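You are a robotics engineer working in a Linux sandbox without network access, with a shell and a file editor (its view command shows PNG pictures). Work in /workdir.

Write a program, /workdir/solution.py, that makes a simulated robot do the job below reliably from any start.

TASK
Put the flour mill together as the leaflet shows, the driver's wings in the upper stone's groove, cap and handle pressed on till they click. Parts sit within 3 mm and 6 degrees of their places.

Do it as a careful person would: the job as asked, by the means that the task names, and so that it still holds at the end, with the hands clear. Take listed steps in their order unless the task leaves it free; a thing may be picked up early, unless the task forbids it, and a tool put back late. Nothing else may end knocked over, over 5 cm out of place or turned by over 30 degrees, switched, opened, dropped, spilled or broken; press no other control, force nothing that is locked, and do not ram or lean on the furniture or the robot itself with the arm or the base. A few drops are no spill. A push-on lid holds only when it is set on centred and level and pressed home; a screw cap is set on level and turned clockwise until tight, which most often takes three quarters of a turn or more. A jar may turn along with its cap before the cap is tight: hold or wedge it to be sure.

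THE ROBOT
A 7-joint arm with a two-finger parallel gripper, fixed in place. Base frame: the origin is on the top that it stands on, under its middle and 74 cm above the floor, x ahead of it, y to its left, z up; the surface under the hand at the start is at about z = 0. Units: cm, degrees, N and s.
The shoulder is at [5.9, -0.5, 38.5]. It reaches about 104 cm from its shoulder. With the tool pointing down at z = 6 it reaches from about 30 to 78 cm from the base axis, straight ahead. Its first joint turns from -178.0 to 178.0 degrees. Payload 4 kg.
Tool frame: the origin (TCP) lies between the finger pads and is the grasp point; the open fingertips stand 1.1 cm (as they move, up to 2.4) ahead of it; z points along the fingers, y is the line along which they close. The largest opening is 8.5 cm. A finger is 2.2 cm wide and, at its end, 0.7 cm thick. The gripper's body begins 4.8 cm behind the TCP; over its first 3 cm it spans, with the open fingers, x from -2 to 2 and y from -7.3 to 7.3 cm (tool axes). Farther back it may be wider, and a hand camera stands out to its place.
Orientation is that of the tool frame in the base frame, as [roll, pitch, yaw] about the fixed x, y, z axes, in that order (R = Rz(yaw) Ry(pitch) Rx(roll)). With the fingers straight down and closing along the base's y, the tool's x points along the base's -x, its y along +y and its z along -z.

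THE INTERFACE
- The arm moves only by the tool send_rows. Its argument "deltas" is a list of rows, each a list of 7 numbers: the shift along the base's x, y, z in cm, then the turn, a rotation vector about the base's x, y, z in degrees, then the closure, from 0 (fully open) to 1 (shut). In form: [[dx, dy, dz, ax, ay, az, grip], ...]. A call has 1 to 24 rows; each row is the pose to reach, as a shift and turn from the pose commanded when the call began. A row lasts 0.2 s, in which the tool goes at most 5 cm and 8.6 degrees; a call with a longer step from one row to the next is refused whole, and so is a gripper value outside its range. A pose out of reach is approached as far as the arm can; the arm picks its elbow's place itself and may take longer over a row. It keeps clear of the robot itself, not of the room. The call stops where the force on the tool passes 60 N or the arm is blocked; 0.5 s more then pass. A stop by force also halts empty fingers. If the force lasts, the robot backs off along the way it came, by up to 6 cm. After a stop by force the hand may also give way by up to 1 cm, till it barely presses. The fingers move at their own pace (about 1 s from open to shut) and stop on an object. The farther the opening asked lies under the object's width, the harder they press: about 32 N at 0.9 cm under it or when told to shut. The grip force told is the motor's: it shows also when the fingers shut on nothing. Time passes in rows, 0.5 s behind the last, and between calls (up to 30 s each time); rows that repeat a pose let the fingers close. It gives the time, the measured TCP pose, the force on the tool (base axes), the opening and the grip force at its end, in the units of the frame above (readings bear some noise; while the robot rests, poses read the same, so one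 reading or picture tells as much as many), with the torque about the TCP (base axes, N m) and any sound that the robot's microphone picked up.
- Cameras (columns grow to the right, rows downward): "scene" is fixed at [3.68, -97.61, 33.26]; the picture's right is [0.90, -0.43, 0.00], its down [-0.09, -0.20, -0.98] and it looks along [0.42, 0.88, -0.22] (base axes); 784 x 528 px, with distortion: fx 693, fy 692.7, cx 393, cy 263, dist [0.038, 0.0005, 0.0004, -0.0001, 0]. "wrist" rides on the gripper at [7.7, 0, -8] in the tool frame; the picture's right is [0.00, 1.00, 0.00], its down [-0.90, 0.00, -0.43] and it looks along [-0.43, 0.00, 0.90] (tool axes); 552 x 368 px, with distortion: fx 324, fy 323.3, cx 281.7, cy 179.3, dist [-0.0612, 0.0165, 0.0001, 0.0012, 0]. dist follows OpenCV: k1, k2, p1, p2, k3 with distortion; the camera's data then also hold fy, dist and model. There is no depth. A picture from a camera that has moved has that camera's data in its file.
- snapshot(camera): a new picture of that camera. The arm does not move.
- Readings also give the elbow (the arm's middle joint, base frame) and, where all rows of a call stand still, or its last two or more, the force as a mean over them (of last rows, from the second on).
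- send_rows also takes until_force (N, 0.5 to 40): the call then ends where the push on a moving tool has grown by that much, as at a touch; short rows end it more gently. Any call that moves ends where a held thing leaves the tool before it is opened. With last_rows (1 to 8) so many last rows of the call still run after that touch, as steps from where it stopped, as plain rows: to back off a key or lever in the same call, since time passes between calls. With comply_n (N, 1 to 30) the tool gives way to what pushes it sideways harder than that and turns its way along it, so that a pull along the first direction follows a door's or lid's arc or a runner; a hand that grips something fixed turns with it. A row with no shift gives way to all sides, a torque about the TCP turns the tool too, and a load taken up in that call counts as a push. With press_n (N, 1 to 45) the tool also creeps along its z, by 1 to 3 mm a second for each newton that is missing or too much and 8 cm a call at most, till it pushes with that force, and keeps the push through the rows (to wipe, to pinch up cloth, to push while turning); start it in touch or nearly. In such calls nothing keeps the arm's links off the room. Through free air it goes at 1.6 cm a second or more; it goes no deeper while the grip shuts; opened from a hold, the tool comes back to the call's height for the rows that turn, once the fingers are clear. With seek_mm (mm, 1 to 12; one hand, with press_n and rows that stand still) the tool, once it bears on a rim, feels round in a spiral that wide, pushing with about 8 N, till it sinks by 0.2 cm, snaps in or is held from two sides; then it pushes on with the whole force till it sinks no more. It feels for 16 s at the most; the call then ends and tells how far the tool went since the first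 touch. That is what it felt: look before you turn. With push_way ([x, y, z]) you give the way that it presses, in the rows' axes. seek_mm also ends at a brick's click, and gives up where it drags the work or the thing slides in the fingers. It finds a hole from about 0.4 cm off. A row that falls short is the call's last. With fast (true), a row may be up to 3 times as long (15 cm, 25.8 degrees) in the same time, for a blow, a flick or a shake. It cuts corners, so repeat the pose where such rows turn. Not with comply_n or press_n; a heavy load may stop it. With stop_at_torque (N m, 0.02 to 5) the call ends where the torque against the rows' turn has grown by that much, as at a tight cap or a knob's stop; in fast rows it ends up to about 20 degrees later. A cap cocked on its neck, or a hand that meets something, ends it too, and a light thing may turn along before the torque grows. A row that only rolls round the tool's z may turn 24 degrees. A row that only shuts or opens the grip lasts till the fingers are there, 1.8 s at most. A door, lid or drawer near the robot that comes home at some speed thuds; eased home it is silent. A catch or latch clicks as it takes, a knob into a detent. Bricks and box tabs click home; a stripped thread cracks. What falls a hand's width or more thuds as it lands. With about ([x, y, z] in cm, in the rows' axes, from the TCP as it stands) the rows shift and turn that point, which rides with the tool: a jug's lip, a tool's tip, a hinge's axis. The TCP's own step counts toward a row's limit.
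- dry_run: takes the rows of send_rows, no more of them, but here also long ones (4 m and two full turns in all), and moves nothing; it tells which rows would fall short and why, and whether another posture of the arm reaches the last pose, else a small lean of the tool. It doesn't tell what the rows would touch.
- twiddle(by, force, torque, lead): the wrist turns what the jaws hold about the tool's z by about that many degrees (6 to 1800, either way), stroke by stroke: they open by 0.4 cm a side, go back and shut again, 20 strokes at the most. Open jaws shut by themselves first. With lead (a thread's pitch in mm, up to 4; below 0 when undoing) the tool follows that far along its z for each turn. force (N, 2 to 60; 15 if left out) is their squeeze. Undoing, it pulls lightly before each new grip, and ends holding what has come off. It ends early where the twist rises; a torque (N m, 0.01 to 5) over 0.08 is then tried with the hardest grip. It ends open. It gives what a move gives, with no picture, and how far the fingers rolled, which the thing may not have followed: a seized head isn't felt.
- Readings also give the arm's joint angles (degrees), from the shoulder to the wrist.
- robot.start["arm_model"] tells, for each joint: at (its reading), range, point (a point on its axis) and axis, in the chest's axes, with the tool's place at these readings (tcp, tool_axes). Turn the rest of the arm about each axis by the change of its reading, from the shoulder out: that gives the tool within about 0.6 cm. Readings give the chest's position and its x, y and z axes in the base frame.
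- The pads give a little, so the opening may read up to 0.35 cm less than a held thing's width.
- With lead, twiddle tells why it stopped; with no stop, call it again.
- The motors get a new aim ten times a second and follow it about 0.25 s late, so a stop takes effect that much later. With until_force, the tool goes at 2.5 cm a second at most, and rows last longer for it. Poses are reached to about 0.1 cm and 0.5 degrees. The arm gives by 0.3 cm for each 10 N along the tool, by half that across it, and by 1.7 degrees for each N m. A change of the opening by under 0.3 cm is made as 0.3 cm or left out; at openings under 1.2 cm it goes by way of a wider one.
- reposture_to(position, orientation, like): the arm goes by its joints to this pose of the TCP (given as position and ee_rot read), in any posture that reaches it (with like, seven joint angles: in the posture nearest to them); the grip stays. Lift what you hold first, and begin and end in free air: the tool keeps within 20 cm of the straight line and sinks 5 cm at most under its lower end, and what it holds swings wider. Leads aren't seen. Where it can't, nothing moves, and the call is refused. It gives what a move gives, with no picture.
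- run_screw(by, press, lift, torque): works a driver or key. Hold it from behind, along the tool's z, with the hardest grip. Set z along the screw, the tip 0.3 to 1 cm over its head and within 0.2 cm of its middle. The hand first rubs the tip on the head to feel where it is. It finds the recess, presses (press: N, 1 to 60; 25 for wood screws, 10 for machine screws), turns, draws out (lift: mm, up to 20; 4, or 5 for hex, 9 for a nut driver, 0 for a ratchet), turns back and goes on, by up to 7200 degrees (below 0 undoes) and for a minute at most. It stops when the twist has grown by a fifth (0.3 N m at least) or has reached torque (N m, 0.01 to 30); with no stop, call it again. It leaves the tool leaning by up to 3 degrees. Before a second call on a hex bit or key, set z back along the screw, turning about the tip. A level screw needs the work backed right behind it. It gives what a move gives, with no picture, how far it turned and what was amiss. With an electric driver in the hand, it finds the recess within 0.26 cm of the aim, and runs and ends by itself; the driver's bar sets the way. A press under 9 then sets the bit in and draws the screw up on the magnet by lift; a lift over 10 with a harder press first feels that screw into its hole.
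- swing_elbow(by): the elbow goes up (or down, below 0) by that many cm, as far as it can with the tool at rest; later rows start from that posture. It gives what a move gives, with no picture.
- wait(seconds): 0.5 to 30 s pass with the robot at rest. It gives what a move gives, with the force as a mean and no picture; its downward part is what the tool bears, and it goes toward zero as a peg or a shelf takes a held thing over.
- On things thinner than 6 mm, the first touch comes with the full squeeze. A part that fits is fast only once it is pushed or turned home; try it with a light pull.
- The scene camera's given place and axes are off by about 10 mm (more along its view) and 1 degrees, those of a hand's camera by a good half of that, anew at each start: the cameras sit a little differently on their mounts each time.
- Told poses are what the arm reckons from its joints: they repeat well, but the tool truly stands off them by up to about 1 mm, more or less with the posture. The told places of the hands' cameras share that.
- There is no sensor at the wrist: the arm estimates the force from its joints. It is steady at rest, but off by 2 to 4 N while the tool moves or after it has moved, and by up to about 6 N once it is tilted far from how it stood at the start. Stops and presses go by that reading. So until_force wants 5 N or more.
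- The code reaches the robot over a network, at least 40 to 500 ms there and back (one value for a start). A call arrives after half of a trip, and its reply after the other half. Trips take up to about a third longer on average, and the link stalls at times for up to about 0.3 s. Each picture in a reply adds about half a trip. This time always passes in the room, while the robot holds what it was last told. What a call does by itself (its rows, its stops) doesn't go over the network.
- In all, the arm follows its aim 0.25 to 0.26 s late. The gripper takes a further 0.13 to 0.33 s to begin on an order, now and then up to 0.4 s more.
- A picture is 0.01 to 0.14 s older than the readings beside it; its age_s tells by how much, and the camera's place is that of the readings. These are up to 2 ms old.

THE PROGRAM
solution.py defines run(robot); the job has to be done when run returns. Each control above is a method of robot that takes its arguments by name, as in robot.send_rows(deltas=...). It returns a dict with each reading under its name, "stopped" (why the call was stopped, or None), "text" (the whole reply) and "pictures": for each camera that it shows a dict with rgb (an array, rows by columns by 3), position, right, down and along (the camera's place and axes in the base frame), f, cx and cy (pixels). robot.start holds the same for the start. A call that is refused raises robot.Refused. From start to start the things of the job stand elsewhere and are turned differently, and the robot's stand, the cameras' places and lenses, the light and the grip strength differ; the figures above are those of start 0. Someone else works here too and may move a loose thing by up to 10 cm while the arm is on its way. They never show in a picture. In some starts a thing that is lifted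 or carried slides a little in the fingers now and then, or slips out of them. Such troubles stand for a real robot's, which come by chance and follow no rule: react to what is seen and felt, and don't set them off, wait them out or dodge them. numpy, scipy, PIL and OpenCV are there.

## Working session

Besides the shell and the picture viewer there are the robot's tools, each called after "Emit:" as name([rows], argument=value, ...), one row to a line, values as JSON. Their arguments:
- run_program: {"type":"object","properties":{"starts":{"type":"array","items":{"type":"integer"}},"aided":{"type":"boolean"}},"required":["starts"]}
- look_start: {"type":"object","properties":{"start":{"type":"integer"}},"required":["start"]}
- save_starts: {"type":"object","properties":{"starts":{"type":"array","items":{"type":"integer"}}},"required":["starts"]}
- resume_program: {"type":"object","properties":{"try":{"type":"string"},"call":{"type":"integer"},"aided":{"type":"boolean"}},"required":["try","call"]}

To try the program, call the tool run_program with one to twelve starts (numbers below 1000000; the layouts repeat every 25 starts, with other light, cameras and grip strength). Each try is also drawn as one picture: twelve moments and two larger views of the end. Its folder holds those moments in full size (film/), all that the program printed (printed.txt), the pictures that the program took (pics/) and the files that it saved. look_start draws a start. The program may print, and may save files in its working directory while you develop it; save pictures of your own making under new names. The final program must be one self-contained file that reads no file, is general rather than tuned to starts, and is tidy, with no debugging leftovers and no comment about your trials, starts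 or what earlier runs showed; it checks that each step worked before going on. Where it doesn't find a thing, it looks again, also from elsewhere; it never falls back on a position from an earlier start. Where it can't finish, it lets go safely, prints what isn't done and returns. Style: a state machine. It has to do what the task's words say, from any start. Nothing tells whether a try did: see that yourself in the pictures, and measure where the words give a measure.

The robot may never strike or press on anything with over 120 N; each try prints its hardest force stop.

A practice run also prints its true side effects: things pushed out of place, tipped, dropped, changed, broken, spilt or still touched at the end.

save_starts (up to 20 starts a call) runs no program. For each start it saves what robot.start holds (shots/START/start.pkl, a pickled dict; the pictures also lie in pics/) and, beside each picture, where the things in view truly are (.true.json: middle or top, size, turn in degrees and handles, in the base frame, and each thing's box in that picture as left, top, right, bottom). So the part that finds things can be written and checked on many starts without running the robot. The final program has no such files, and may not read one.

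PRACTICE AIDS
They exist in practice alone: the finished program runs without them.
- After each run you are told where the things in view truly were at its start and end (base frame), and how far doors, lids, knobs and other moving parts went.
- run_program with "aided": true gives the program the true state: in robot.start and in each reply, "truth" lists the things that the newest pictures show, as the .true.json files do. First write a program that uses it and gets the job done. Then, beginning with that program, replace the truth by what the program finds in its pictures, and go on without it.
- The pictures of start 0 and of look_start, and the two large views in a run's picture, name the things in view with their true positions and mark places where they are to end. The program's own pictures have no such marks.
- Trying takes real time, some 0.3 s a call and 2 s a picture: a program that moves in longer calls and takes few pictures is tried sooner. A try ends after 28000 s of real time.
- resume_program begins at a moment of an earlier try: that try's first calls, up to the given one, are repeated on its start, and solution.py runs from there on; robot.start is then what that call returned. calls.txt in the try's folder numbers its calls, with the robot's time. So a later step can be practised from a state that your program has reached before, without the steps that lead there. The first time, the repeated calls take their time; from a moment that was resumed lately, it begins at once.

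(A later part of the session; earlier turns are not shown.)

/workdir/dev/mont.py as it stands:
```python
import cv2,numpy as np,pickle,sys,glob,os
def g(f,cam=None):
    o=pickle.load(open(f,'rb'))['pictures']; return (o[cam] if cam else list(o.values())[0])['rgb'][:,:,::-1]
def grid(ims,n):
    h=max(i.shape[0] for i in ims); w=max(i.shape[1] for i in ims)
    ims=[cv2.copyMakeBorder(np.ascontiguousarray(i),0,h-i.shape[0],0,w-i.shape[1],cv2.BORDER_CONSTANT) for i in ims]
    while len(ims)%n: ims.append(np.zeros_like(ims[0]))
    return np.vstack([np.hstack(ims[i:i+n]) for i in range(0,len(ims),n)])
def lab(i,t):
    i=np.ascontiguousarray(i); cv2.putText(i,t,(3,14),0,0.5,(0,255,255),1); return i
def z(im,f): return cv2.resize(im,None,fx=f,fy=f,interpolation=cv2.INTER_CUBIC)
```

```bash
cd /workdir && awk '/== pick crank/{f=1} f' runs/044_start31/log.txt | head -75 | cut -c1-230; ls runs/044_start31 | grep '^o' | tail -45 | tr '\n' ' '; cat dev/ov.py dev/pics.py
```

```text
== pick crank
  [time] 07:02:18 cpu 335 sim 1457 send_rows 1135 swing_elbow 26 wait 94 snapshot 71
go [52.01 51.59  9.78  1.56 13.4  22.25] over 9.78 1
  [574]  10x[-0.97,0.94,-0.99,-1.32,3.18,36.45,0.0] p=[40.89,37.98,12.77] F=[0.3,1.2,1.4] w=8.51 q=[55,49,13,88,-14,48,-71]  
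  [575]  10x[-0.99,0.91,-0.99,0.13,4.5,36.32,0.0] p=[39.94,38.95,11.74] F=[0.1,1.5,2.2] w=8.51 q=[51,52,4,83,-4,52,-44]  
  [576]  10x[-1.02,0.88,-0.99,1.51,5.9,36.08,0.0] p=[38.83,39.77,10.79] F=[-0.5,0.5,1.8] w=8.51 q=[47,55,-6,79,5,57,-16]  
  [577]  10x[-1.04,0.86,-0.99,2.8,7.36,35.72,0.0] p=[37.79,40.68,9.73] F=[0.0,1.0,1.2] w=8.51 q=[43,59,-15,75,13,62,14]  
  [578]  3x[0.0,0.0,0.0,0.0,0.0,0.0,0.67] p=[37.83,40.67,9.75] F=[0.1,1.3,1.7] w=2.84 q=[43,59,-15,74,13,62,14]  ['mean force: [-0.05,1.17,1.64]']
  [579] wait seconds=0.5 p=[37.83,40.67,9.75] F=[0.1,1.3,1.7] w=2.84 q=[43,59,-15,74,13,62,14]  ['mean force: [0.08,1.33,1.75]']
  [580] snap
before pick [0.43] [ 0.02 -0.01  0.01  0.01 -0.04 -0.07]
  [581]  2x[-0.22,0.11,-1.97,0.05,0.04,-0.01,0.67] until_force=12 p=[37.59,40.82,7.84] F=[1.4,0.6,1.5] w=2.84 q=[44,61,-15,74,13,60,13]  
  [582]  11x[-0.32,0.1,-2.98,0.0,0.0,0.0,0.67] until_force=9 p=[37.29,40.88,4.82] F=[0.2,1.4,3.0] w=2.79 q=[44,64,-14,75,14,57,13]  
  [583]  3x[0.0,0.0,0.0,0.0,0.0,0.0,1.0] p=[37.28,40.86,4.8] F=[0.1,1.4,3.0] w=0.79 q=[44,64,-14,75,14,57,13]  ['mean force: [0.21,1.47,3.02]']
gripped 0.79 0.78 [-0.06 -0.03 -0.  ]
  [584]  6x[0.38,-0.11,3.48,0.0,0.0,0.0,1.0] p=[37.64,40.76,8.33] F=[-0.6,1.4,1.5] w=0.79 q=[44,60,-15,75,13,60,13]  
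== carry crank
  [time] 07:02:40 cpu 336 sim 1490 send_rows 1154 swing_elbow 26 wait 94 snapshot 72
go [10.73 41.73 26.59 -0.01 -0.01 36.22] over 12.79 5
  [585]  3x[0.0,0.0,4.5,-0.0,0.0,0.0,1.0] p=[37.65,40.78,12.86] F=[-0.9,0.6,-0.1] w=0.79 q=[43,56,-16,74,12,65,14]  
  [586]  15x[9.46,-23.13,0.0,6.14,-7.32,-19.1,1.0] p=[47.16,17.7,12.86] F=[0.8,1.8,0.8] w=0.79 q=[15,44,-12,101,12,40,22]  
  [587]  2x[0.0,0.0,3.0,-0.0,-0.0,0.0,1.0] p=[47.18,17.7,15.79] F=[-0.3,1.0,1.5] w=0.79 q=[15,41,-13,100,11,44,22]  
  [588]  12x[-0.07,-9.8,10.79,0.86,-3.95,-8.16,1.0] p=[47.02,7.83,26.59] F=[0.5,0.2,-0.6] w=0.79 q=[1,25,-13,104,7,52,30]  
== align crank
  [time] 07:02:51 cpu 336 sim 1499 send_rows 1165 swing_elbow 26 wait 94 snapshot 72
  [589] wait seconds=0.5 p=[47.02,7.84,26.62] F=[-0.2,-1.0,0.5] w=0.79 q=[1,25,-13,104,7,52,30]  ['mean force: [0.4,0.2,-0.54]']
  [590] snap
held 0.43 [ 0.02  0.02 -0.12  0.25 -1.14  0.69] at [50.06  4.93 24.33] yaw 137.6 tilt 1.1 ERR [-0.04 -0.07  0.03] y0.6 t0
  [591]  4x[0.03,-0.01,-1.9,-0.27,1.08,-0.68,1.0] p=[47.12,7.91,24.66] F=[-0.1,0.8,1.6] w=0.79 q=[2,27,-13,104,8,51,28]  
  [592] wait seconds=0.5 p=[47.14,7.91,24.67] F=[0.1,0.8,1.6] w=0.79 q=[2,27,-13,104,8,51,28]  ['mean force: [0.02,0.75,1.56]']
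  [593] snap
held 0.53 [-0.12 -0.14  0.03 -7.5   7.01  1.44] at [49.98  4.78 22.37] yaw 138.6 tilt 10.4 ERR [-0.12 -0.22  0.07] y1.6 t9
  [594]  6x[-0.14,-0.12,-0.0,7.57,-7.05,-1.54,1.0] p=[46.96,7.68,24.72] F=[1.4,0.6,1.8] w=0.79 q=[-7,23,-17,113,0,38,36]  
  [595] wait seconds=0.5 p=[46.96,7.69,24.72] F=[1.3,0.6,1.5] w=0.79 q=[-7,23,-17,113,0,38,36]  ['mean force: [1.34,0.54,1.51]']
  [596] snap
held 0.51 [ 0.02  0.01  0.02 -0.89  0.95 -0.12] at [50.06  4.83 22.44] yaw 136.7 tilt 1.2 ERR [-0.14 -0.17  0.04] y1.7 t-9
guide [0.16] [ 0.05 -0.04  0.    0.13  0.18 -0.04] at [52.98  2.06 11.79] yaw 136.9 tilt 0.3 ERR [ 0.08 -0.04 -0.01] y0.9 t-1
  [597]  3x[-0.01,-0.05,-0.64,0.92,-0.84,0.12,1.0] until_force=7.0 p=[46.96,7.73,23.99] F=[-0.1,1.1,1.6] w=0.79 q=[-8,24,-18,114,-1,35,38]  
== insert crank
  [time] 07:03:54 cpu 346 sim 1518 send_rows 1180 swing_elbow 26 wait 98 snapshot 74
  [598]  24x[0.16,0.01,-3.45,0.0,-0.0,-2.11,1.0] until_force=7.0 p=[47.13,7.69,20.83] F=[-2.6,1.4,7.2] w=1.12 q=[-6,27,-15,117,1,28,35]  
  [599]  9x[0.0,-0.0,-1.26,0.0,-0.0,0.0,1.0] until_force=7.0 p=[47.12,7.75,20.14] F=[-1.8,2.1,7.1] w=1.03 q=[-5,28,-15,118,1,27,35] stopped in row 9: the force on the tool changed by as much as was asked; the commanded pose now li
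  descend False -0.11 [0. 0. 0. 0. 0. 0.] [-1.8  2.1  7.1] 0
!! setback insert it is not in the fingers
== recover crank
  [time] 07:04:30 cpu 346 sim 1526 send_rows 1216 swing_elbow 26 wait 98 snapshot 74
  [600]  3x[0.0,0.0,0.0,-0.0,-0.0,0.0,0.81] p=[47.11,7.73,20.13] F=[0.2,0.6,0.8] w=1.56 q=[-5,28,-15,118,1,27,35]  ['mean force: [0.07,0.55,1.84]']
  [601]  8x[0.64,-0.19,5.96,-0.0,-0.0,0.0,0.81] until_force=15 p=[47.76,7.49,25.93] F=[-0.5,1.9,0.2] w=1.56 q=[-8,22,-17,112,-1,39,36]  
  [602]  3x[0.0,0.0,0.0,-0.0,-0.0,0.0,0.0] p=[47.76,7.48,25.91] F=[-0.5,1.9,0.3] w=8.51 q=[-8,22,-17,112,-1,39,36]  ['mean force: [-0.48,1.91,0.25]']
== check crank
  [time] 07:04:41 cpu 346 sim 1534 send_rows 1228 swing_elbow 26 wait 98 snapshot 74
go [ 6.2  49.99 29.32  0.5  14.99 43.09] over 29.32 1
  [603]  9x[7.98,-2.01,3.22,-8.46,21.76,7.41,0.0] p=[55.71,5.5,29.07] F=[-0.5,1.2,1.3] w=8.51 q=[0,43,-12,67,7,85,38]  
  [604] wait seconds=0.5 p=[55.71,5.48,29.1] F=[-0.5,1.2,1.4] w=8.51 q=[0,43,-12,67,7,85,38]  ['mean force: [-0.5,1.19,1.41]']
  [605] snap
go [ -0.28  47.82  29.45  14.95   1.19 -25.44] over 29.45 1
  [606]  22x[-1.84,-5.63,0.24,3.26,-2.58,-75.47,0.0] p=[53.87,-0.11,29.33] F=[-0.1,1.2,-0.1] w=8.51 q=[-9,31,0,88,-16,65,-8]  
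  [607] wait seconds=0.5 p=[53.87,-0.11,29.33] F=[-0.2,1.1,-0.1] w=8.51 q=[-9,31,0,88,-16,65,-8]  ['mean force: [-0.14,1.17,-0.08]']
  [608] snap
go [   1.58   41.94   29.45    0.71  -14.98 -117.3 ] over 29.45 1
  [609]  14x[-2.95,0.72,0.03,-4.38,1.49,-45.05,0.0] p=[50.92,0.53,29.39] F=[-0.5,1.1,1.6] w=8.51 q=[4,22,12,103,-17,51,-53]  
  [610]  14x[-2.96,0.63,0.03,2.16,-4.15,-45.05,0.0] p=[47.98,1.26,29.43] F=[0.2,1.7,1.3] w=8.51 q=[22,14,25,117,-12,36,-105]  
  [611] wait seconds=0.5 p=[47.99,1.25,29.4] F=[-0.1,1.5,1.2] w=8.51 q=[22,14,25,117,-12,36,-105]  ['mean force: [-0.08,1.46,1.17]']
  [612] snap
mill [0.43] at [53.8   2.83  3.52] yaw 135.0 tilt 0.0 ERR [-0.   -0.07  0.02] y0.0 t0
spindle [-0.   -0.12  3.97  2.44 -0.29  1.51] at [53.26  2.24 11.78] yaw 136.5 tilt 2.4 ERR [ 0.26  0.24 -0.02] y-0.5 t2
check 0.32 [0.63 1.72] at [49.71  4.69 19.57] yaw 137.6 tilt 3.7 ERR [-0.39 -0.21  0.87] y6.6 t-11 ***
== plan crank
  [time] 07:05:02 cpu 349 sim 1554 send_rows 1238 swing_elbow 26 wait 101 snapshot 76
plan 4.0 [8.2  0.   3.67] 0.13 [10.46 41.17 21.63  0.17 -3.67 37.18] 2.78 0.12 [10.66 41.82 20.29 -0.01 -0.01 34.38] 2.78 False
== pick crank
  [time] 07:05:06 cpu 351 sim 1554 send_rows 1238 swing_elbow 26 wait 101 snapshot 76
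go [10.67 41.06 26.63  0.16 -3.67 36.98] over 26.63 1
  [613]  14x[-0.41,2.17,-0.93,-12.08,2.44,53.11,0.0] p=[47.53,3.37,28.5] F=[-0.2,0.1,2.3] w=8.51 q=[14,16,13,114,-7,39,-59]  
  [614]  14x[-0.53,2.13,-0.93,-8.85,2.29,53.78,0.0] p=[47.09,5.45,27.52] F=[0.0,0.4,2.2] w=8.51 q=[7,18,0,111,0,43,-14]  
o0573_measure_crank_2.jpg o0580_pick_0.jpg o0590_held_0.jpg o0593_held_0.jpg o0596_guide_0.jpg o0596_held_0.jpg o0612_check_0.jpg o0612_check_1.jpg o0612_check_2.jpg o0618_pick_0.jpg o0634_check_0.jpg o0634_check_1.jpg o0634_check_2.jpg o0638_pick_0.jpg o0655_check_0.jpg o0655_check_1.jpg o0655_check_2.jpg o0660_pick_0.jpg o0678_check_0.jpg o0678_check_1.jpg o0678_check_2.jpg o0711_measure_crank_0.jpg o0711_measure_crank_1.jpg o0711_measure_crank_2.jpg o0731_measure_crank_0.jpg o0731_measure_crank_1.jpg o0731_measure_crank_2.jpg o0751_measure_crank_0.jpg o0751_measure_crank_1.jpg o0751_measure_crank_2.jpg o0772_measure_crank_0.jpg o0772_measure_crank_1.jpg o0772_measure_crank_2.jpg o0787_measure_crank_0.jpg o0787_measure_crank_1.jpg o0787_measure_crank_2.jpg o0851_measure_crank_0.jpg o0851_measure_crank_1.jpg o0851_measure_crank_2.jpg o0862_measure_crank_0.jpg o0862_measure_crank_1.jpg o0862_measure_crank_2.jpg o0872_measure_crank_0.jpg o0872_measure_crank_1.jpg o0872_measure_crank_2.jpg import sys,cv2,glob
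from mont import grid
run=sys.argv[1]; n=int(sys.argv[3]) if len(sys.argv)>3 else 4
fs=[f for k in sys.argv[2].split(',') for f in sorted(glob.glob(f'/workdir/runs/{run}/o{int(k):04d}_*.jpg'))]
cv2.imwrite('/workdir/tmp/m.png',grid([cv2.imread(f) for f in fs],n))
import sys,pickle,cv2,numpy as np
from mont import grid
run=sys.argv[1]; ns=[int(x) for x in sys.argv[2].split(',')]; n=int(sys.argv[3]) if len(sys.argv)>3 else 3; f=float(sys.argv[4]) if len(sys.argv)>4 else 1
ims=[]
for k in ns:
    im=np.ascontiguousarray(pickle.load(open(f'/workdir/runs/{run}/s{k:04d}.pkl','rb'))['pictures']['wrist']['rgb'][:,:,2::-1]).astype(np.uint8)
    im=cv2.resize(im,None,fx=f,fy=f,interpolation=cv2.INTER_CUBIC); cv2.putText(im,str(k),(3,16),0,0.6,(0,255,255),2); ims.append(im)
cv2.imwrite('/workdir/tmp/m.png',grid(ims,n))
```

```bash
cd /workdir && cat src/c_parts.py
```

```text
# ----------------------------------------------------------------------------
# The kit. Each part's origin is on its axis, at its foot, as it sits in the mill.
# The mill's frame: origin under the bush, x to the right, the drawer at -y.
# ----------------------------------------------------------------------------

WOOD, OAK, PINE, TIMBER, STEEL, MIRROR, COIL, IRON, SHADE, COPPER, BRASS, GRANITE, SANDSTONE, PAPER = range(14)
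PRINT = 0.01

DECK, BUSH_TOP, FRONT, SILL = 6.2, 7.0, -9.5, 0.7
STONE, GROOVE = 2.2, 0.6
SPINDLE_LENGTH, SHOULDER = 15.6, 14.35
PIN_AT, PIN_TOP = 8.2, 2.9
BOARD = 1.0


def bush_shape():
    return lathe([(0.75, DECK), (1.7, DECK), (1.7, 6.58), (1.4, BUSH_TOP), (0.75, BUSH_TOP)], STEEL)


def housing_shape():
    return (box(both(17), (FRONT, 7), (SILL, DECK), OAK) + box(both(17), (FRONT, 7), (0, SILL), SHADE) + bush_shape()
            + box(both(2.8), (-5.2, -4.2), (DECK, DECK + PRINT), SHADE)
            + box(both(5.65), (FRONT - PRINT, FRONT), (SILL, 4.25), SHADE))


def stone_shape(stuff):
    return lathe([(1.8, 0), (5, 0), (5, STONE), (1.8, STONE)], stuff, 48)


def runner_shape():
    stone = stone_shape(SANDSTONE)
    for ring in stone.corners.reshape(4, 48, 3):
        wall = math.asin(0.45 / ring[0, 0])
        half = np.r_[-0.98 * wall, 0.98 * wall, np.linspace(wall, math.pi - wall, 22)]
        ring[:, :2] = ring[0, 0] * np.c_[np.r_[np.cos(half), -np.cos(half)], np.r_[np.sin(half), -np.sin(half)]]
        ring[[0, 1, 24, 25], 2] = min(ring[0, 2], STONE - GROOVE)
    stone.stuff.reshape(4, 48)[2, [47, 0, 1, 23, 24, 25]] = SHADE
    stone.marks &= (stone.stuff[stone.sides] != SHADE).any(1)
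    return stone.moved(np.eye(4))


def spindle_shape():
    return (lathe([(0, 0), (0.3, 0), (0.47, 0.3), (0.47, 5.6), (0, 5.6)], MIRROR, 16)
            + box(both(0.87), both(0.87), (5.6, SHOULDER), MIRROR)
            + lathe([(0, SHOULDER), (0.35, SHOULDER), (0.35, 15.37), (0.22, SPINDLE_LENGTH), (0, SPINDLE_LENGTH)],
                    STEEL, 16))


def driver_shape():
    return (disc(1.18, 0, 2.4, IRON) + box(both(7.2), both(0.79), (0.2, 0.8), IRON)
            + box(both(0.93), both(0.93), (2.4, 2.4 + PRINT), MIRROR))


def hopper_shape():
    return lathe([(4.9, 0), (5.1, 0), (5.1, 0.6), (5.85, 0.6), (5.85, 0.8), (2.5, 0.81), (5, 3.3), (5, 4.6),
                  (4.7, 4.6), (4.7, 3.32), (1.98, 0.78), (1.98, 0.6), (4.9, 0.6)], COPPER, 40)


def bar_shape():
    foot = box((5.33, 5.7), both(1.75), (0, 0.7), IRON)
    return (box(both(11.4), both(2.2), (0.7, 1.7), IRON) + disc(0.71, 1.7, 1.7 + PRINT, MIRROR)
            + foot + foot.moved(turn(z=180)))


def crank_shape():
    pin = lathe([(0, 0.8), (0.39, 0.8), (0.39, 2.6), (0.26, PIN_TOP), (0, PIN_TOP)], STEEL, 16)
    return (disc(1.17, 0, 1.58, STEEL) + box((0.6, 9.2), both(1.55), (0, 0.8), STEEL) + pin.moved(shift(PIN_AT))
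            + box(both(0.93), both(0.93), (1.58, 1.58 + PRINT), MIRROR))


def drawer_shape():
    walls = sweep([(1, -1), (1, 1), (-1, 1), (-1, -1)],
                  [(0, 0), (1, 0), (1, 3.17), (0.5, 3.17), (0.5, 0.4), (0, 0.4)], WOOD)
    side, inner = np.sign(walls.corners[:, :2]), np.abs(walls.corners[:, :1]) < 1
    walls.corners[:, :2] = side * (np.array([2.8, 3.9]) - inner * np.where(side < 0, [0.38, PRINT], 0.38))
    knob = lathe([(0, 0.56), (0.48, 0.56), (0.48, 1.3), (0.88, 1.3), (0.88, 2.1), (0.7, 2.3), (0, 2.3)], IRON, 20)
    return (walls.moved(shift(y=3.9)) + box(both(6.6), (-0.56, 0), (0, 3.68), WOOD)
            + knob.moved(shift(z=2) @ turn(x=90)))


def cap_shape():
    return lathe([(0, 0), (1.09, 0), (1.09, 1.35), (0.99, 1.66), (0.57, 2), (0, 2)], BRASS, plain=(2, 3, 4))


def handle_shape():
    return lathe([(0, 0), (1, 0), (1.1, 2.12), (1.3, 3.4), (1.2, 4.2), (0.74, 4.6), (0, 4.6)], WOOD, plain=(2, 3, 4, 5))


def leaflet_shape():
    sheet = box(both(42), (0, 0.3), (0, 30.2), PAPER).moved(shift(0, -9.4, 0.4) @ turn(x=-30))
    return sheet + box(both(42), both(19.3), (0, 0.3), PAPER)


# A place for the pads, which close along the frame's y. The hand may tilt about that line, and its fingertips
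# pass the frame's origin by one of the depths; the shallower, the less safe, and so the dearer.
DEPTHS = ((2.0, 0.0), (1.6, 0.2), (1.25, 0.6), (0.95, 1.2), (0.65, 2.0), (0.35, 3.2))
Pinch = namedtuple("Pinch", "frame width cost tilts depths", defaults=(0.0, range(-180, 180, 10), DEPTHS))


def pinches(centre, width, abouts=(0,), cost=0.0):
    """Level pinches through a centre, turned about the part's axis."""
    return [Pinch(turn(z=about) @ pose(centre), width, cost + abs(about) / 100) for about in abouts]


def end_to_end(length):
    return [Pinch(shift(z=length / 2) @ turn(x=90), length, 2.5, (0,), ((0.8, 0.0), (0.45, 1.0)))]


def corner_pinches(centre, width, half, flats):
    """Slanted pinches of a thing that lies flat, half high, with a corner of each pad just over the table."""
    return [Pinch(pose(centre), width, 3.5, (flat + slant,), ((depth, 0.0),))
            for flat, slant in product(flats, (-50, -40, -30, -20, 0, 20, 30, 40, 50))
            for depth in [(half - 0.13 - 1.1 * abs(math.sin(math.radians(slant)))) / math.cos(math.radians(slant))]]


def stone_pinches(abouts):
    """One finger goes into the stone's eye: straight, or for a far reach with a corner first, away from the groove."""
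    found, depths = pinches((0, 3.21, 1.8), 3.58, abouts), ((1.5, 1.5), (1.2, 2.2), (0.9, 3.5))
    for tilt, (depth, cost), about, sign in product(range(25, 61, 5), depths, abouts, (1, -1)):
        sin, cos = math.sin(math.radians(tilt)), math.cos(math.radians(tilt))
        chord = depth * sin / cos + min(2.2 * cos, depth * cos / sin)
        if chord < 3.0 and abs(about) <= 60:
            wall = math.sqrt(1.8 ** 2 - chord ** 2 / 4)
            tip = shift(sign * (depth * sin / cos - chord / 2 + 1.1 * cos), (5 + wall) / 2, STONE - depth + 1.1 * sin)
            found.append(Pinch(turn(z=about) @ tip, 5 - wall, cost, (-sign * tilt,), ((0.0, 0.0),)))
    return found


class Part:
    """A thing's shape, the turn after which it looks the same (0: round), the rolls at which it can lie,
    the places to hold it by, and the rolls from which it tips back onto its foot."""

    def __init__(self, shape, period, rolls=(0,), pinches=(), leans=()):
        self.shape, self.period, self.pinches = shape, period, pinches
        self.turns = [turn(z=yaw) for yaw in range(0, 360, period or 15)]
        self.rests, self.leans = [self.lying(roll) for roll in rolls], [self.lying(roll) for roll in leans]
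        self.sprawl = max((apply(rest, shape.scatter(200)) for rest in self.rests), key=lambda p: np.var(p[:, :2]))

    def lying(self, roll):
        rolled = turn(*np.atleast_1d(roll)) @ pose(-self.shape.middle)
        return shift(z=-apply(rolled, self.shape.corners)[:, 2].min()) @ rolled


ASKEW, UPRIGHT, ENDWISE = range(-45, 46, 15), turn(x=90), turn(z=90)
PARTS = {
    "housing": Part(housing_shape(), 360),
    "bed stone": Part(stone_shape(GRANITE), 0, (0,), stone_pinches((0,))),
    "runner stone": Part(runner_shape(), 180, (0,), stone_pinches(range(-90, 90, 15))),
    "spindle": Part(spindle_shape(), 90, (0, 90),
                    pinches((0, 0, 12.6), 0.87) + pinches((0, 0, 9), 0.87, cost=1)
                    + corner_pinches((0, 0, 11), 0.87, 0.45, (90, -90))),
    "driver": Part(driver_shape(), 180, (0, 90, 180),
                   pinches((0, 0, 2.1), 2.36, ASKEW)
                   + [Pinch(shift(0, y, 1.2) @ UPRIGHT, 2.4, 2.0) for y in (-0.5, 0.5)]
                   + [Pinch(shift(z=0.5) @ ENDWISE, 7.2, 2.0), Pinch(shift(z=1.7) @ ENDWISE, 2.36, 2.0)]),
    "spring": Part(lathe([(0.82, 0), (1, 0), (1, 3.17), (0.82, 3.17)], COIL, 24), 0, (0, 90),
                   pinches((0, 0, 2.7), 2.06) + pinches((0, 0, 0.5), 2.06, cost=0.5) + end_to_end(3.17)),
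    "hoop": Part(lathe([(5.2, 0.2), (5.4, 0), (5.85, 0), (5.85, 5.4), (5.4, 5.4), (5.2, 5.2)], WOOD, 48), 0, (0, 90),
                 pinches((0, 5.47, 5.2), 0.74) + [Pinch(shift(0, 5.3, 2.7) @ UPRIGHT, 5.4, 2.0)]),
    "hopper": Part(hopper_shape(), 0, (0, 103, 180),
                   pinches((0, 4.78, 4.35), 0.44) + [Pinch(shift(0, 4.9, 2.3) @ UPRIGHT, 4.6, 2.0)]),
    "bar": Part(bar_shape(), 180, (0, (0, 90), 90, 180),
                [Pinch(shift(x, 0, 1.5), 2.2, x / 2) for x in (0, 2.5, 3.7)]
                + corner_pinches((1, 0, 1.2), 2.2, 0.5, (180,))
                + [Pinch(shift(2, y, 1.2) @ UPRIGHT, 1.0, 2.0) for y in (-0.6, 0.6)]),
    "crank": Part(crank_shape(), 360, (0, 90, -90, 140, -140),
                  pinches((0, 0, 1.2), 2.34, ASKEW) + pinches((2.9, 0, 0.7), 1.55, cost=1.5)
                  + [Pinch(shift(3.3, 0, 0.4) @ UPRIGHT, 0.8, 0.5), Pinch(shift(PIN_AT, 0, 1.9) @ ENDWISE, 0.78, 2.0),
                     Pinch(shift(z=1.3) @ ENDWISE, 2.34, 2.0)]
                  + [Pinch(shift(0, y, 0.79) @ UPRIGHT, 1.58, 1.5) for y in (-0.8, 0.8)], (48, -48)),
    "cap": Part(cap_shape(), 0, (0, 90, 180),
                pinches((0, 0, 1.4), 2.18) + pinches((0, 0, 0.5), 2.18, cost=0.5) + end_to_end(2.0)),
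    "handle": Part(handle_shape(), 0, (0, 85, 180),
                   pinches((0, 0, 3.7), 2.6) + pinches((0, 0, 1.2), 2.15, cost=1) + end_to_end(4.6)),
    "drawer": Part(drawer_shape(), 360, (0, (0, 90), (0, -90), -90, 180),
                   [Pinch(shift(0, 1.45, 2.2) @ ENDWISE, 5.6), Pinch(shift(0, 5.5, 1.6) @ ENDWISE, 5.6, 1.0),
                    Pinch(shift(0, 7.61, 2.9), 0.38, 2.0), Pinch(shift(0, 6.9, 1.58) @ UPRIGHT, 3.17, 2.0),
                    Pinch(shift(0, -0.28, 1.84) @ ENDWISE, 6.6, 2.5)]
                   + [Pinch(shift(x, 4, 2.9) @ ENDWISE, 0.38, 2.0) for x in (-2.61, 2.61)]),
    "board": Part(box(both(28), both(30), (0, BOARD), PINE), 180),
    "leaflet": Part(leaflet_shape(), 360),
}

# A board carries a socket, in which the spindle stands, and a peg.
SOCKET_AT = shift(6, 11, BOARD)
SOCKET = lathe([(0.6, 0), (1.3, 0), (1.3, 2.8), (0.6, 2.8)], MIRROR, 24)
PEG = disc(0.45, 0, 1.5, MIRROR).moved(shift(-2, -7))
ROBOT_STAND = (box(both(24), (-12, 22.5), (0, 10), IRON) + disc(4, 10, 80, IRON).moved(shift(-3, 17.5))
               + disc(7, 10, 45, IRON).moved(shift(2)))
```

```bash
cd /workdir && python dev/ov.py 044_start31 573,580,590,593,596,612,618 4 && echo ok
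```

```text
ok
```

View /workdir/tmp/m.png

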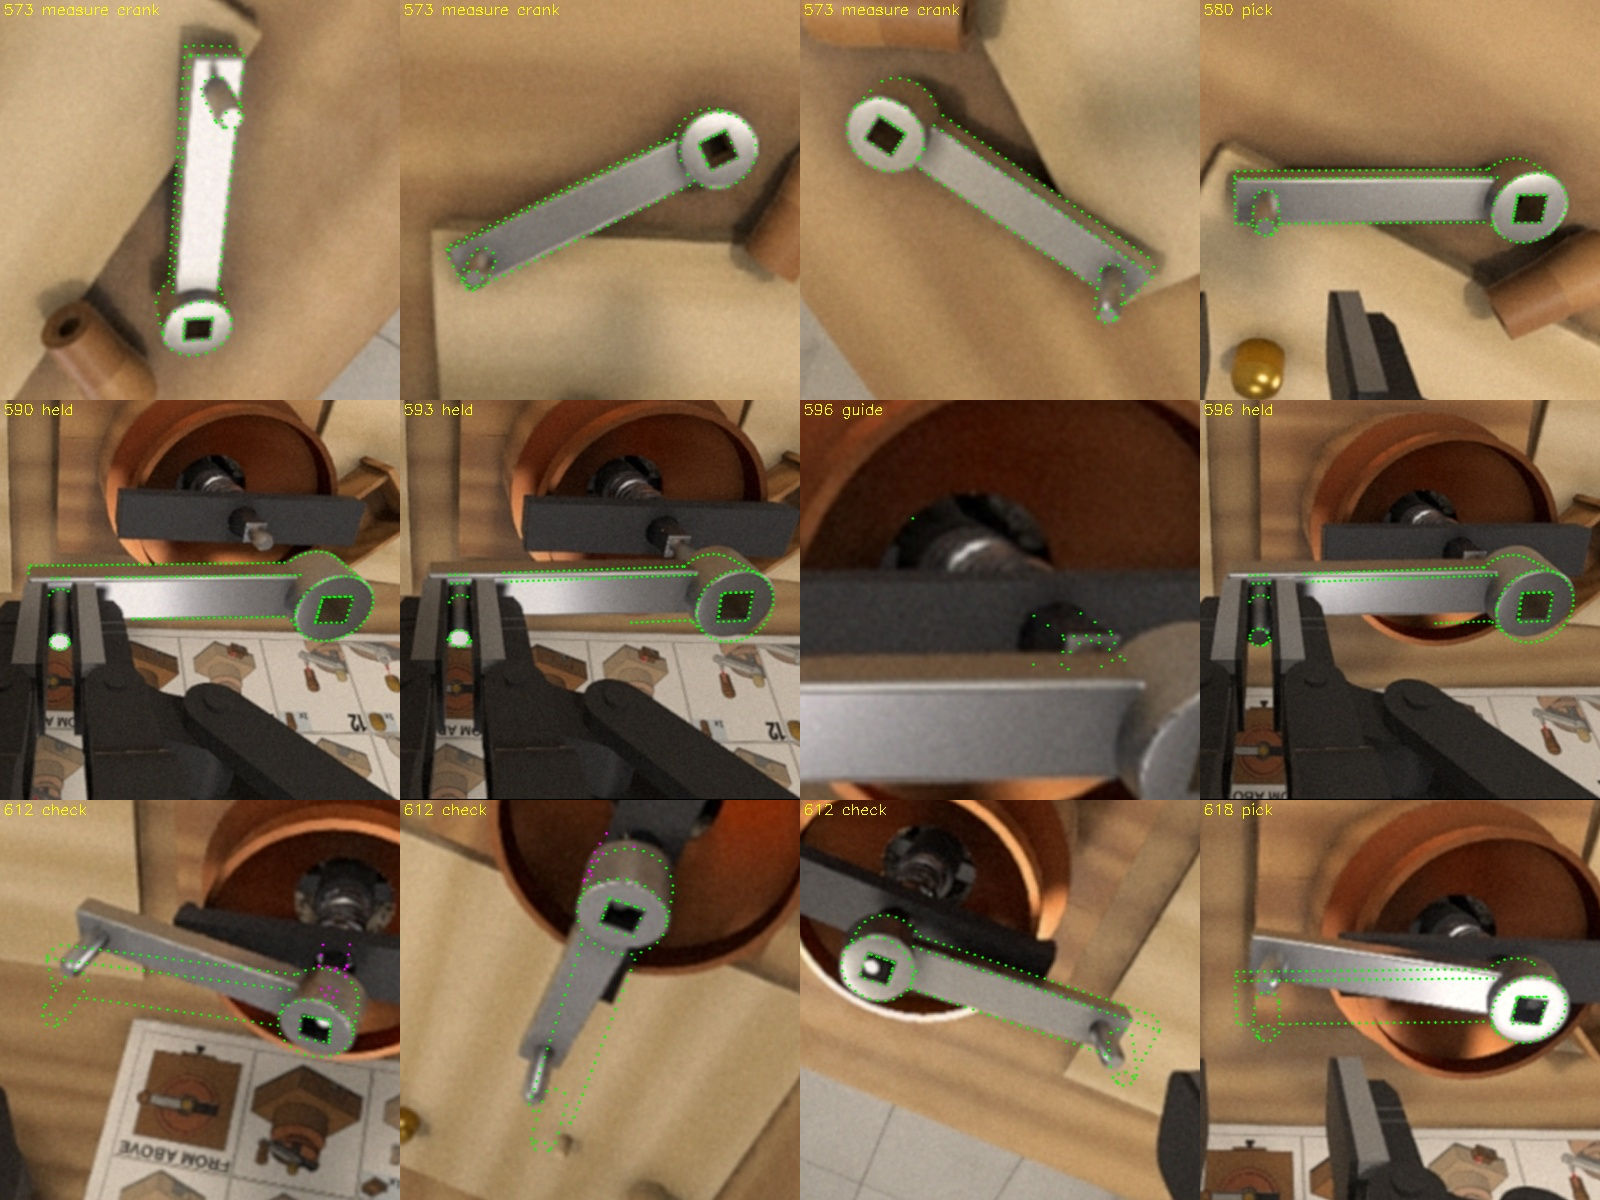

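```bash
cd /workdir && cat src/e_fit.py src/g_find.py
```

```text
def leeway(shifts, turns, axes=np.eye(3)):
    """The weight of a belief that a pose is right to within these spreads along and about the axes."""
    frame = np.kron(np.eye(2), axes[:3, :3])
    return frame @ np.diag(np.r_[shifts * np.ones(3), turns * np.ones(3)] ** -2.0) @ frame.T


def evidence(shape, at, view, spread):
    """The edge points of a shape in a view: places, normals, pulls and weights."""
    points, ways, _, _ = outline(shape, at, view)
    if len(points) < 4:
        return None
    pixels, normals = across(view, points, ways)
    speckle = max(5, round(0.35 * view.scale(points[0]))) if shape.stuff[0] in (GRANITE, SANDSTONE, COIL) else 2
    pull, trust = pulls(view, pixels, normals, spread, speckle)
    return points, normals, pull, trust / (1 + (pull / spread) ** 2) / (spread * (1 + len(points) / 25))


def fit(shape, at, views, belief, spreads=(4, 3, 3, 2, 2, 1.5, 1.5, 1, 1), about=None, expected=None):
    """Draws a pose onto the edges in the views. Gives it, and the weight that the views gave it."""
    about = shape.middle if about is None else about
    expected = at if expected is None else expected
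    for spread in spreads:
        centre = apply(at, about)
        seen, push = np.zeros((6, 6)), belief @ change(at @ pose(about), expected @ pose(about))
        for view in views:
            found = evidence(shape, at, view, spread)
            if found:
                points, normals, pull, weight = found
                rows = slopes(view, points, normals, centre)
                seen += rows.T @ (rows * weight[:, None])
                push += rows.T @ (weight * pull * 1.3)
        at = nudged(at, np.linalg.solve(belief + seen, push), centre)
    return at, seen


def calibrate(things, views, mount, spreads):
    """Fits the camera's place on the hand together with upright things that it saw from several sides."""
    poses, first = [at for _, at in things], mount
    on_hand, standing = leeway(1.5, 1.5), leeway((5, 5, 0.02), (0.1, 0.1, 10))
    for spread in spreads:
        weights = block_diag(on_hand, *[standing] * len(poses))
        push = weights @ np.concatenate([change(mount, first)]
                                        + [change(now, at) for now, (_, at) in zip(poses, things)])
        for view in views:
            view.mounted(mount)
            for k, (shape, _) in enumerate(things):
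                found = evidence(shape, poses[k], view, spread)
                if found:
                    points, normals, pull, weight = found
                    rows = np.zeros((len(points), len(push)))
                    rows[:, :6] = -slopes(view, points, normals, view.eye) @ np.kron(np.eye(2), view.tool[:3, :3])
                    rows[:, 6 * k + 6:6 * k + 12] = slopes(view, points, normals, poses[k][:3, 3])
                    weights += rows.T @ (rows * weight[:, None])
                    push += rows.T @ (weight * pull * 1.3)
        steps = np.linalg.solve(weights, push).reshape(-1, 6)
        mount = nudged(mount, steps[0])
        poses = [nudged(at, step) for at, step in zip(poses, steps[1:])]
    return mount, poses


# ----------------------------------------------------------------------------
# Finding things in pictures
# ----------------------------------------------------------------------------

PLAN = np.stack(np.meshgrid(np.arange(-40.0, 121), np.arange(-100.0, 101), indexing="ij"), -1)
SQUARES = PLAN.reshape(-1, 2)
STILL = np.zeros((1, 3))
FOUND, SURE = 0.36, 0.47


def score_of(guess):
    return guess[0]


def leading(guesses, count):
    return sorted(guesses, key=score_of, reverse=True)[:count]


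def lattice(reach, step, axes=(X, Y)):
    """Shifts within a disc."""
    ticks = np.arange(-(reach // step), reach // step + 1) * step
    return np.array([a * axes[0] + b * axes[1] for a in ticks for b in ticks if math.hypot(a, b) <= reach + 1e-6])


def likeness(shape, at, views, moves=STILL, slack=0.0):
    """From 0 to 1, for each shift of the pose: how well the views bear out the shape's edges and colours."""
    total, count = np.zeros(len(moves)), 0.3
    for view in views:
        scale = view.scale(apply(at, shape.middle))
        points, ways, faces, contour = outline(shape, at, view, max(3.0, scale * shape.radius / 11))
        if len(points) < 6:
            continue
        pixels, normals = across(view, points, ways)
        inward = view.pixels(points + 0.05 * unit(apply(at, shape.centres[faces]) - points)) - pixels
        inward = normals * np.sign((inward * normals).sum(1))[:, None]
        drift = view.pixels(points[:, None] + np.eye(3) * 0.5) - view.pixels(points[:, None] - np.eye(3) * 0.5)
        moved = pixels + np.tensordot(moves, drift, (1, 1))
        blur = max(1.0, 0.6 * slack * scale)
        edge = np.maximum.reduce([view.read(view.edges, moved + inward * k, bearings(normals))
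                                  for k in np.linspace(-blur, blur, 3 if blur < 2.5 else 5)])
        stuff = shape.stuff[faces]
        deep = 1.6 + blur + 0.15 * scale * (shape.stuff[0] == COIL)
        colour = (view.read(view.materials, moved + inward * deep, stuff)
                  - view.read(view.materials, moved - inward * deep, stuff) * contour)
        weights = np.bincount(stuff)[stuff] ** -0.5
        shown = view.open_to(apply(at, shape.specks)).mean()
        total += shown * np.where(stuff == MIRROR, edge * 0.8, (edge + colour) / 2) @ weights / weights.sum()
        count += shown
    return total / count


def stays(shape, at, views, reach, least):
    """Whether the views bear out a pose, and none beside it clearly better."""
    moves = np.r_[lattice(0.25, 0.2), lattice(reach, reach / 33)]
    scores = likeness(shape, at, views, moves)
    return scores[np.linalg.norm(moves, axis=1) < 0.3].max() >= max(least, scores.max() - 0.08)


def plan_map(stuff, heights, views):
    """For each square of the plan, how like a material it looks at its height."""
    points = np.c_[SQUARES, np.zeros(len(SQUARES)) + heights]
    total, count = np.zeros(len(points)), np.full(len(points), 0.2)
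    for view in views:
        seen = view.open_to(points)
        total[seen] += view.read(view.materials, view.pixels(points[seen]), stuff)
        count[seen] += 1
    return (total / count).reshape(PLAN.shape[:2])


def table_top(views):
    """For each square of the plan, how far inside the table's edge it lies, as far as the views show."""
    wooden = cv2.morphologyEx((plan_map(TIMBER, 0, views) > 0.6).astype(np.uint8), cv2.MORPH_OPEN, np.ones((5, 5)))
    _, labels, sizes, _ = cv2.connectedComponentsWithStats(wooden)
    top = np.zeros_like(wooden)
    if len(sizes) > 1:
        largest = labels == 1 + sizes[1:, cv2.CC_STAT_AREA].argmax()
        cv2.fillConvexPoly(top, cv2.convexHull(cv2.findNonZero(largest.astype(np.uint8))), 1)
    return cv2.distanceTransform(top, cv2.DIST_L2, 3)


def likely_spots(part, amount, free, allowed, count):
    """The places on the plan round which the amount of a part's material lies as it would round the part."""
    shape = part.shape
    size = math.ceil(shape.radius + 3)
    distance = np.hypot(*np.mgrid[-size:size + 1, -size:size + 1])
    radii = np.linalg.norm(part.sprawl[:, :2], axis=1)
    body = np.exp(-(distance[..., None] - radii) ** 2).sum(-1) / np.maximum(distance, 1)
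    around = distance <= size
    amount = cv2.morphologyEx(amount, cv2.MORPH_TOPHAT, (distance <= size - 1).astype(np.uint8)) * free
    patch = cv2.filter2D(amount, -1, body / body.sum() - around / around.sum()) * allowed
    spots = []
    while len(spots) < count and patch.max() > 0.01:
        spots.append(SQUARES[patch.argmax()])
        patch[np.linalg.norm(PLAN - spots[-1], axis=2) < max(3.0, 0.7 * shape.radius)] = 0
    return spots


def clearest(views, shape, at, count):
    """The views that show the most of a shape, and largest."""
    points = apply(at, shape.specks)
    worth = [view.open_to(points).mean() ** 2 / np.linalg.norm(view.eye - points.mean(0)) for view in views]
    return [views[k] for k in np.argsort(worth)[::-1][:count] if worth[k] > 0]


def search(part, spots, views, floor, reach, propped=False, hints=()):
    """The best match for a part that lies or is propped near a spot, or is as hinted: its merit and pose."""
    shape = part.shape
    coarse = max(1.0, shape.radius / 7)

    def best_shift(at, near, moves):
        scores = likeness(shape, at, near, moves, 0.3 * coarse)
        return scores.max(), pose(moves[scores.argmax()]) @ at, near

    def best_fit(guesses):
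        fitted = [(settle(shape, at, near, 0.45 * coarse), near) for _, at, near in leading(guesses, 8) if near]
        return max([(0.0, None)] + [(merit(shape, at, near, floor), at) for at, near in fitted], key=score_of)

    moves, lying = lattice(reach, 0.45 * coarse), []
    for spot in spots:
        site = shift(*spot, floor(np.array([spot]), 0.0)[0])
        near = clearest(views, shape, site @ part.rests[0], 4 if shape.radius < 15 else 7)
        for rest in part.rests:
            span = part.period if abs(rest[2, 2]) > 0.99 else 360
            yaws = np.linspace(0, span, max(1, round(span / min(30, 70 * coarse / shape.radius))), False)
            lying += [best_shift(site @ turn(z=yaw) @ rest, near, moves) for yaw in yaws]
    hinted = [best_fit([(0.0, at, clearest(views, shape, at, 4))]) for at in hints]
    best = max([best_fit(lying)] + hinted, key=score_of)
    if not propped or best[0] > SURE:
        return best
    moves = np.vstack([lattice(0.6 + 0.3 * shape.radius, 0.45) + Z * up for up in np.arange(-1.0, 2.6, 0.6)])
    leaning = []
    for (_, at, near), tip in product(leading(lying, 6), lattice(3.2, 1.0) * min(20.0, 70 / shape.radius)):
        tipped = nudged(at, np.r_[0, 0, 0, tip], apply(at, shape.middle))
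        low, was = (apply(each, shape.corners)[:, 2].min() for each in (tipped, at))
        leaning.append(best_shift(raised(tipped, was - low), near, moves))
    other = best_fit(leaning)
    return other if other[0] > best[0] + 0.03 else best


def stretches(views):
    """The ends of the straight stretches over the table on which the edges in two views agree."""
    found = [np.zeros((0, 2, 3))]
    for one, two in combinations(views, 2):
        planes = unit(np.cross(two.lines[:, 0], two.lines[:, 1]))
        depths = (planes @ (two.eye - one.eye))[:, None] / (np.einsum("nek,mk->nme", one.lines, planes) + 1e-9)
        ends = one.eye + depths[..., None] * one.lines[:, None]
        sides = np.einsum("nmek,mk->nme", np.cross(two.lines, (ends.mean(2) - two.eye)[:, :, None]), planes)
        length = np.linalg.norm(ends[:, :, 1] - ends[:, :, 0], axis=2)
        found.append(ends[(sides[..., 0] > 0) & (sides[..., 1] < 0) & (np.abs(length - 10) < 7)
                          & (np.abs(ends[..., 2] - 10) < 10.3).all(2) & (depths > 0).all(2)])
    return np.vstack(found)


def rod_poses(shape, ends, views):
    """Poses of a rod along those stretches that the views bear out best."""
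    points = np.linspace(ends[:, 0], ends[:, 1], 8, axis=1).reshape(-1, 3)
    ways, support, count = unit(ends[:, 1] - ends[:, 0]), 0.0, 0.5
    for view in views:
        pixels, normals = across(view, points, ways.repeat(8, 0))
        edge = np.maximum.reduce([view.read(view.edges, pixels + normals * k, bearings(normals)) for k in (-2, 0, 2)])
        seen = view.open_to(points)
        support, count = support + (edge * seen).reshape(-1, 8).mean(1), count + seen.reshape(-1, 8).mean(1)
    worth, guesses = support / count, []
    while len(guesses) < 160 and worth.max(initial=0) > 0.3:
        middle, way = ends[worth.argmax()].mean(0), ways[worth.argmax()]
        worth[(np.linalg.norm(np.cross(ends - middle, way), axis=2) < 0.7).all(1)] = 0
        for sign, roll in product((1, -1), (0, 45)):
            at = pose(middle) @ swing(Z, sign * way) @ turn(z=roll) @ pose(-shape.middle)
            moves = np.vstack([lattice(0.7, 0.3, at[:3, :2].T) + way * along for along in np.arange(-6, 6.1, 0.8)])
            scores = likeness(shape, at, clearest(views, shape, at, 4), moves, 0.25)
            guesses.append((scores.max(), pose(moves[scores.argmax()]) @ at))
    return [at for _, at in leading(guesses, 12)]


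def merit(shape, at, views, floor):
    """The likeness, less something for a pose that is unusual, or that floats or sinks into the floor."""
    points = apply(at, shape.cloud)
    sunk, floating = (floor(points, -0.4) - points[:, 2]).max(), (points[:, 2] - floor(points, 0.4)).min()
    amiss = min(max(sunk - 0.25, floating - 0.25, 0), 1) if shape.radius < 10 else 0
    if shape.stuff[0] == MIRROR:
        beyond = max(likeness(shape, at @ shift(z=end * SPINDLE_LENGTH), views)[0] for end in (1, -1))
        amiss += 5 * max(beyond - 0.12, 0)
    return likeness(shape, at, views)[0] - 0.15 * amiss - 0.02 * (at[2, 2] < 0.7) - 0.02 * (at[2, 2] < -0.5)


def narrowing(doubt, view, point):
    """The spreads, in pixels, by which to draw in a pose that is in doubt by some cm."""
    widest = max(2.0, doubt * view.scale(point))
    return np.geomspace(widest, 1.0, 5 + int(widest))


def settle(shape, at, views, doubt):
    """Fits a thing that lies loose, and may be tipped over a board's edge."""
    tips = 10 if shape.radius < 10 else 0.3
    belief = leeway((2, 2, 0.5), (tips, tips, 15))
    return fit(shape, at, views, belief, narrowing(doubt, views[0], at[:3, 3]))[0]


def polish(shape, at, views, floor):
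    """Tries the fit again from poses near by, and stands the thing level if that fits as well."""
    tip = min(15.0, 35 / shape.radius)
    at = best_turn(shape, at, views, 12, shape.middle)
    steps = np.diag([0, 0, 0.4, tip, tip, 0])[2:5]
    steps = np.vstack([np.zeros(6), steps, -steps])
    tries = [settle(shape, nudged(at, step, apply(at, shape.middle)), views, 0.15) for step in steps]
    score, at = max(((merit(shape, at, views, floor), at) for at in tries), key=score_of)
    if angle(at[:3, 2], Z) < tip:
        level = nudged(at, np.r_[0, 0, 0, rotvec(swing(at[:3, 2], Z))], apply(at, shape.middle))
        level = fit(shape, level, views, leeway((1, 1, 0.15), (0.02, 0.02, 10)), (2, 1.5, 1, 1))[0]
        under = floor(apply(level, shape.cloud), 0.0)
        borne = under.mean() > 0.6 * under.max() or not under.any()
        if merit(shape, level, views, floor) > score - 0.04 * borne:
            at = level
    return score, at


def groove_darkness(at, views):
    """How much darker the runner stone looks in its groove than beside it."""
    radii, sides = np.r_[np.linspace(2.1, 4.8, 15), np.linspace(-4.8, -2.1, 15)], np.linspace(-0.75, 0.75, 16)
    points = apply(at, [[(x, y, STONE) for y in sides] for x in radii])
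    signs, total = np.where(np.abs(sides) > 0.46, 1 / 6, -1 / 10), 0.0
    for view in views:
        seen = view.open_to(points.reshape(-1, 3)).reshape(points.shape[:2]).all(1)
        total += (np.log(sample(view.tones, view.pixels(points))[..., 0] + 8) @ signs)[seen].sum()
    return total / (len(radii) * len(views))


def best_turn(shape, at, views, span, about=STILL[0]):
    """The pose, turned about its own axis by up to span degrees to where it matches best."""
    def match(yaw):
        turned = nudged(at, np.r_[0, 0, 0, at[:3, 2] * yaw], apply(at, about))
        score = groove_darkness(turned, views) if shape.stuff[0] == SANDSTONE else likeness(shape, turned, views)[0]
        return score - 0.015 * abs(yaw) / span, turned

    return max(map(match, np.linspace(-span, span, 13)), key=score_of)[1]


def find_held(part, at, grip, views):
    """The pose of a part that was at a pose between the pads, and may have slid down, swung, drooped or twisted."""
    mirror = part.shape.stuff[0] == MIRROR
    shape, tool, pinched = part.shape.made_of(MIRROR) if mirror else part.shape, views[-1].tool, apply(at, grip.centre)
    hub = grip.centre - grip.tool[:3, 1] * (grip.centre @ grip.tool[:3, 1])
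    down, closing = -way_up(tool), tool[:3, 1]
    aside = np.cross(down, closing)
    lever, notch = np.cross(apply(at, shape.cloud.mean(0)) - pinched, -Z), min(6.0, 20 / shape.radius)
    axes = np.array([axis * math.copysign(notch, lever @ axis) for axis in (closing, aside, down)])
    overhung = abs(lever @ aside) > 2
    drops, droops, twists = np.arange(0, 2.6, 0.3), (0,), (0,)
    swings = range(6) if abs(lever @ closing) > 0.8 else (0, 1, -1, 2, -2) if overhung else (0,)
    if shape.stuff[0] in (GRANITE, SANDSTONE):
        drops, droops, twists = drops[:4], range(4), (0, 1, -1)

    def oddity(guess):
        step = change(at @ pose(grip.centre), guess @ pose(grip.centre))
        return (0.25 * abs(step[:3] @ aside) + 0.08 * min(abs(step[:3] @ down) / 0.4, 1)
                + 0.002 * math.hypot(step[3:] @ closing, step[3:] @ aside))

    moves, guesses = lattice(0.3, 0.1, (aside, down / 2)), []
    for drop, *notches in product(drops, swings, droops, twists):
        guess = nudged(at, np.r_[down * drop, notches @ axes], pinched)
        scores = likeness(shape, guess, views, moves, 0.08) - 0.25 * np.abs(moves @ aside)
        guesses.append((scores.max() - oddity(guess), pose(moves[scores.argmax()]) @ guess))
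    tries, belief = [], leeway((0.06, 0.04, 0.06), 0.25 if mirror else 3 if overhung else 1, tool)
    spreads = narrowing(0.15, views[-1], pinched)
    for guess in [at, guesses[0][1]] + [guess for _, guess in leading(guesses[1:], 7 if overhung else 3)]:
        guess = fit(shape, guess, views, belief, spreads, grip.centre if overhung else hub)[0]
        if part.period:
            guess = fit(shape, best_turn(shape, guess, views, 6, hub), views, belief, (2, 1.5, 1, 1), hub)[0]
        tries.append((likeness(shape, guess, views)[0] - oddity(guess), guess))
    return max(tries, key=score_of)[1]
```

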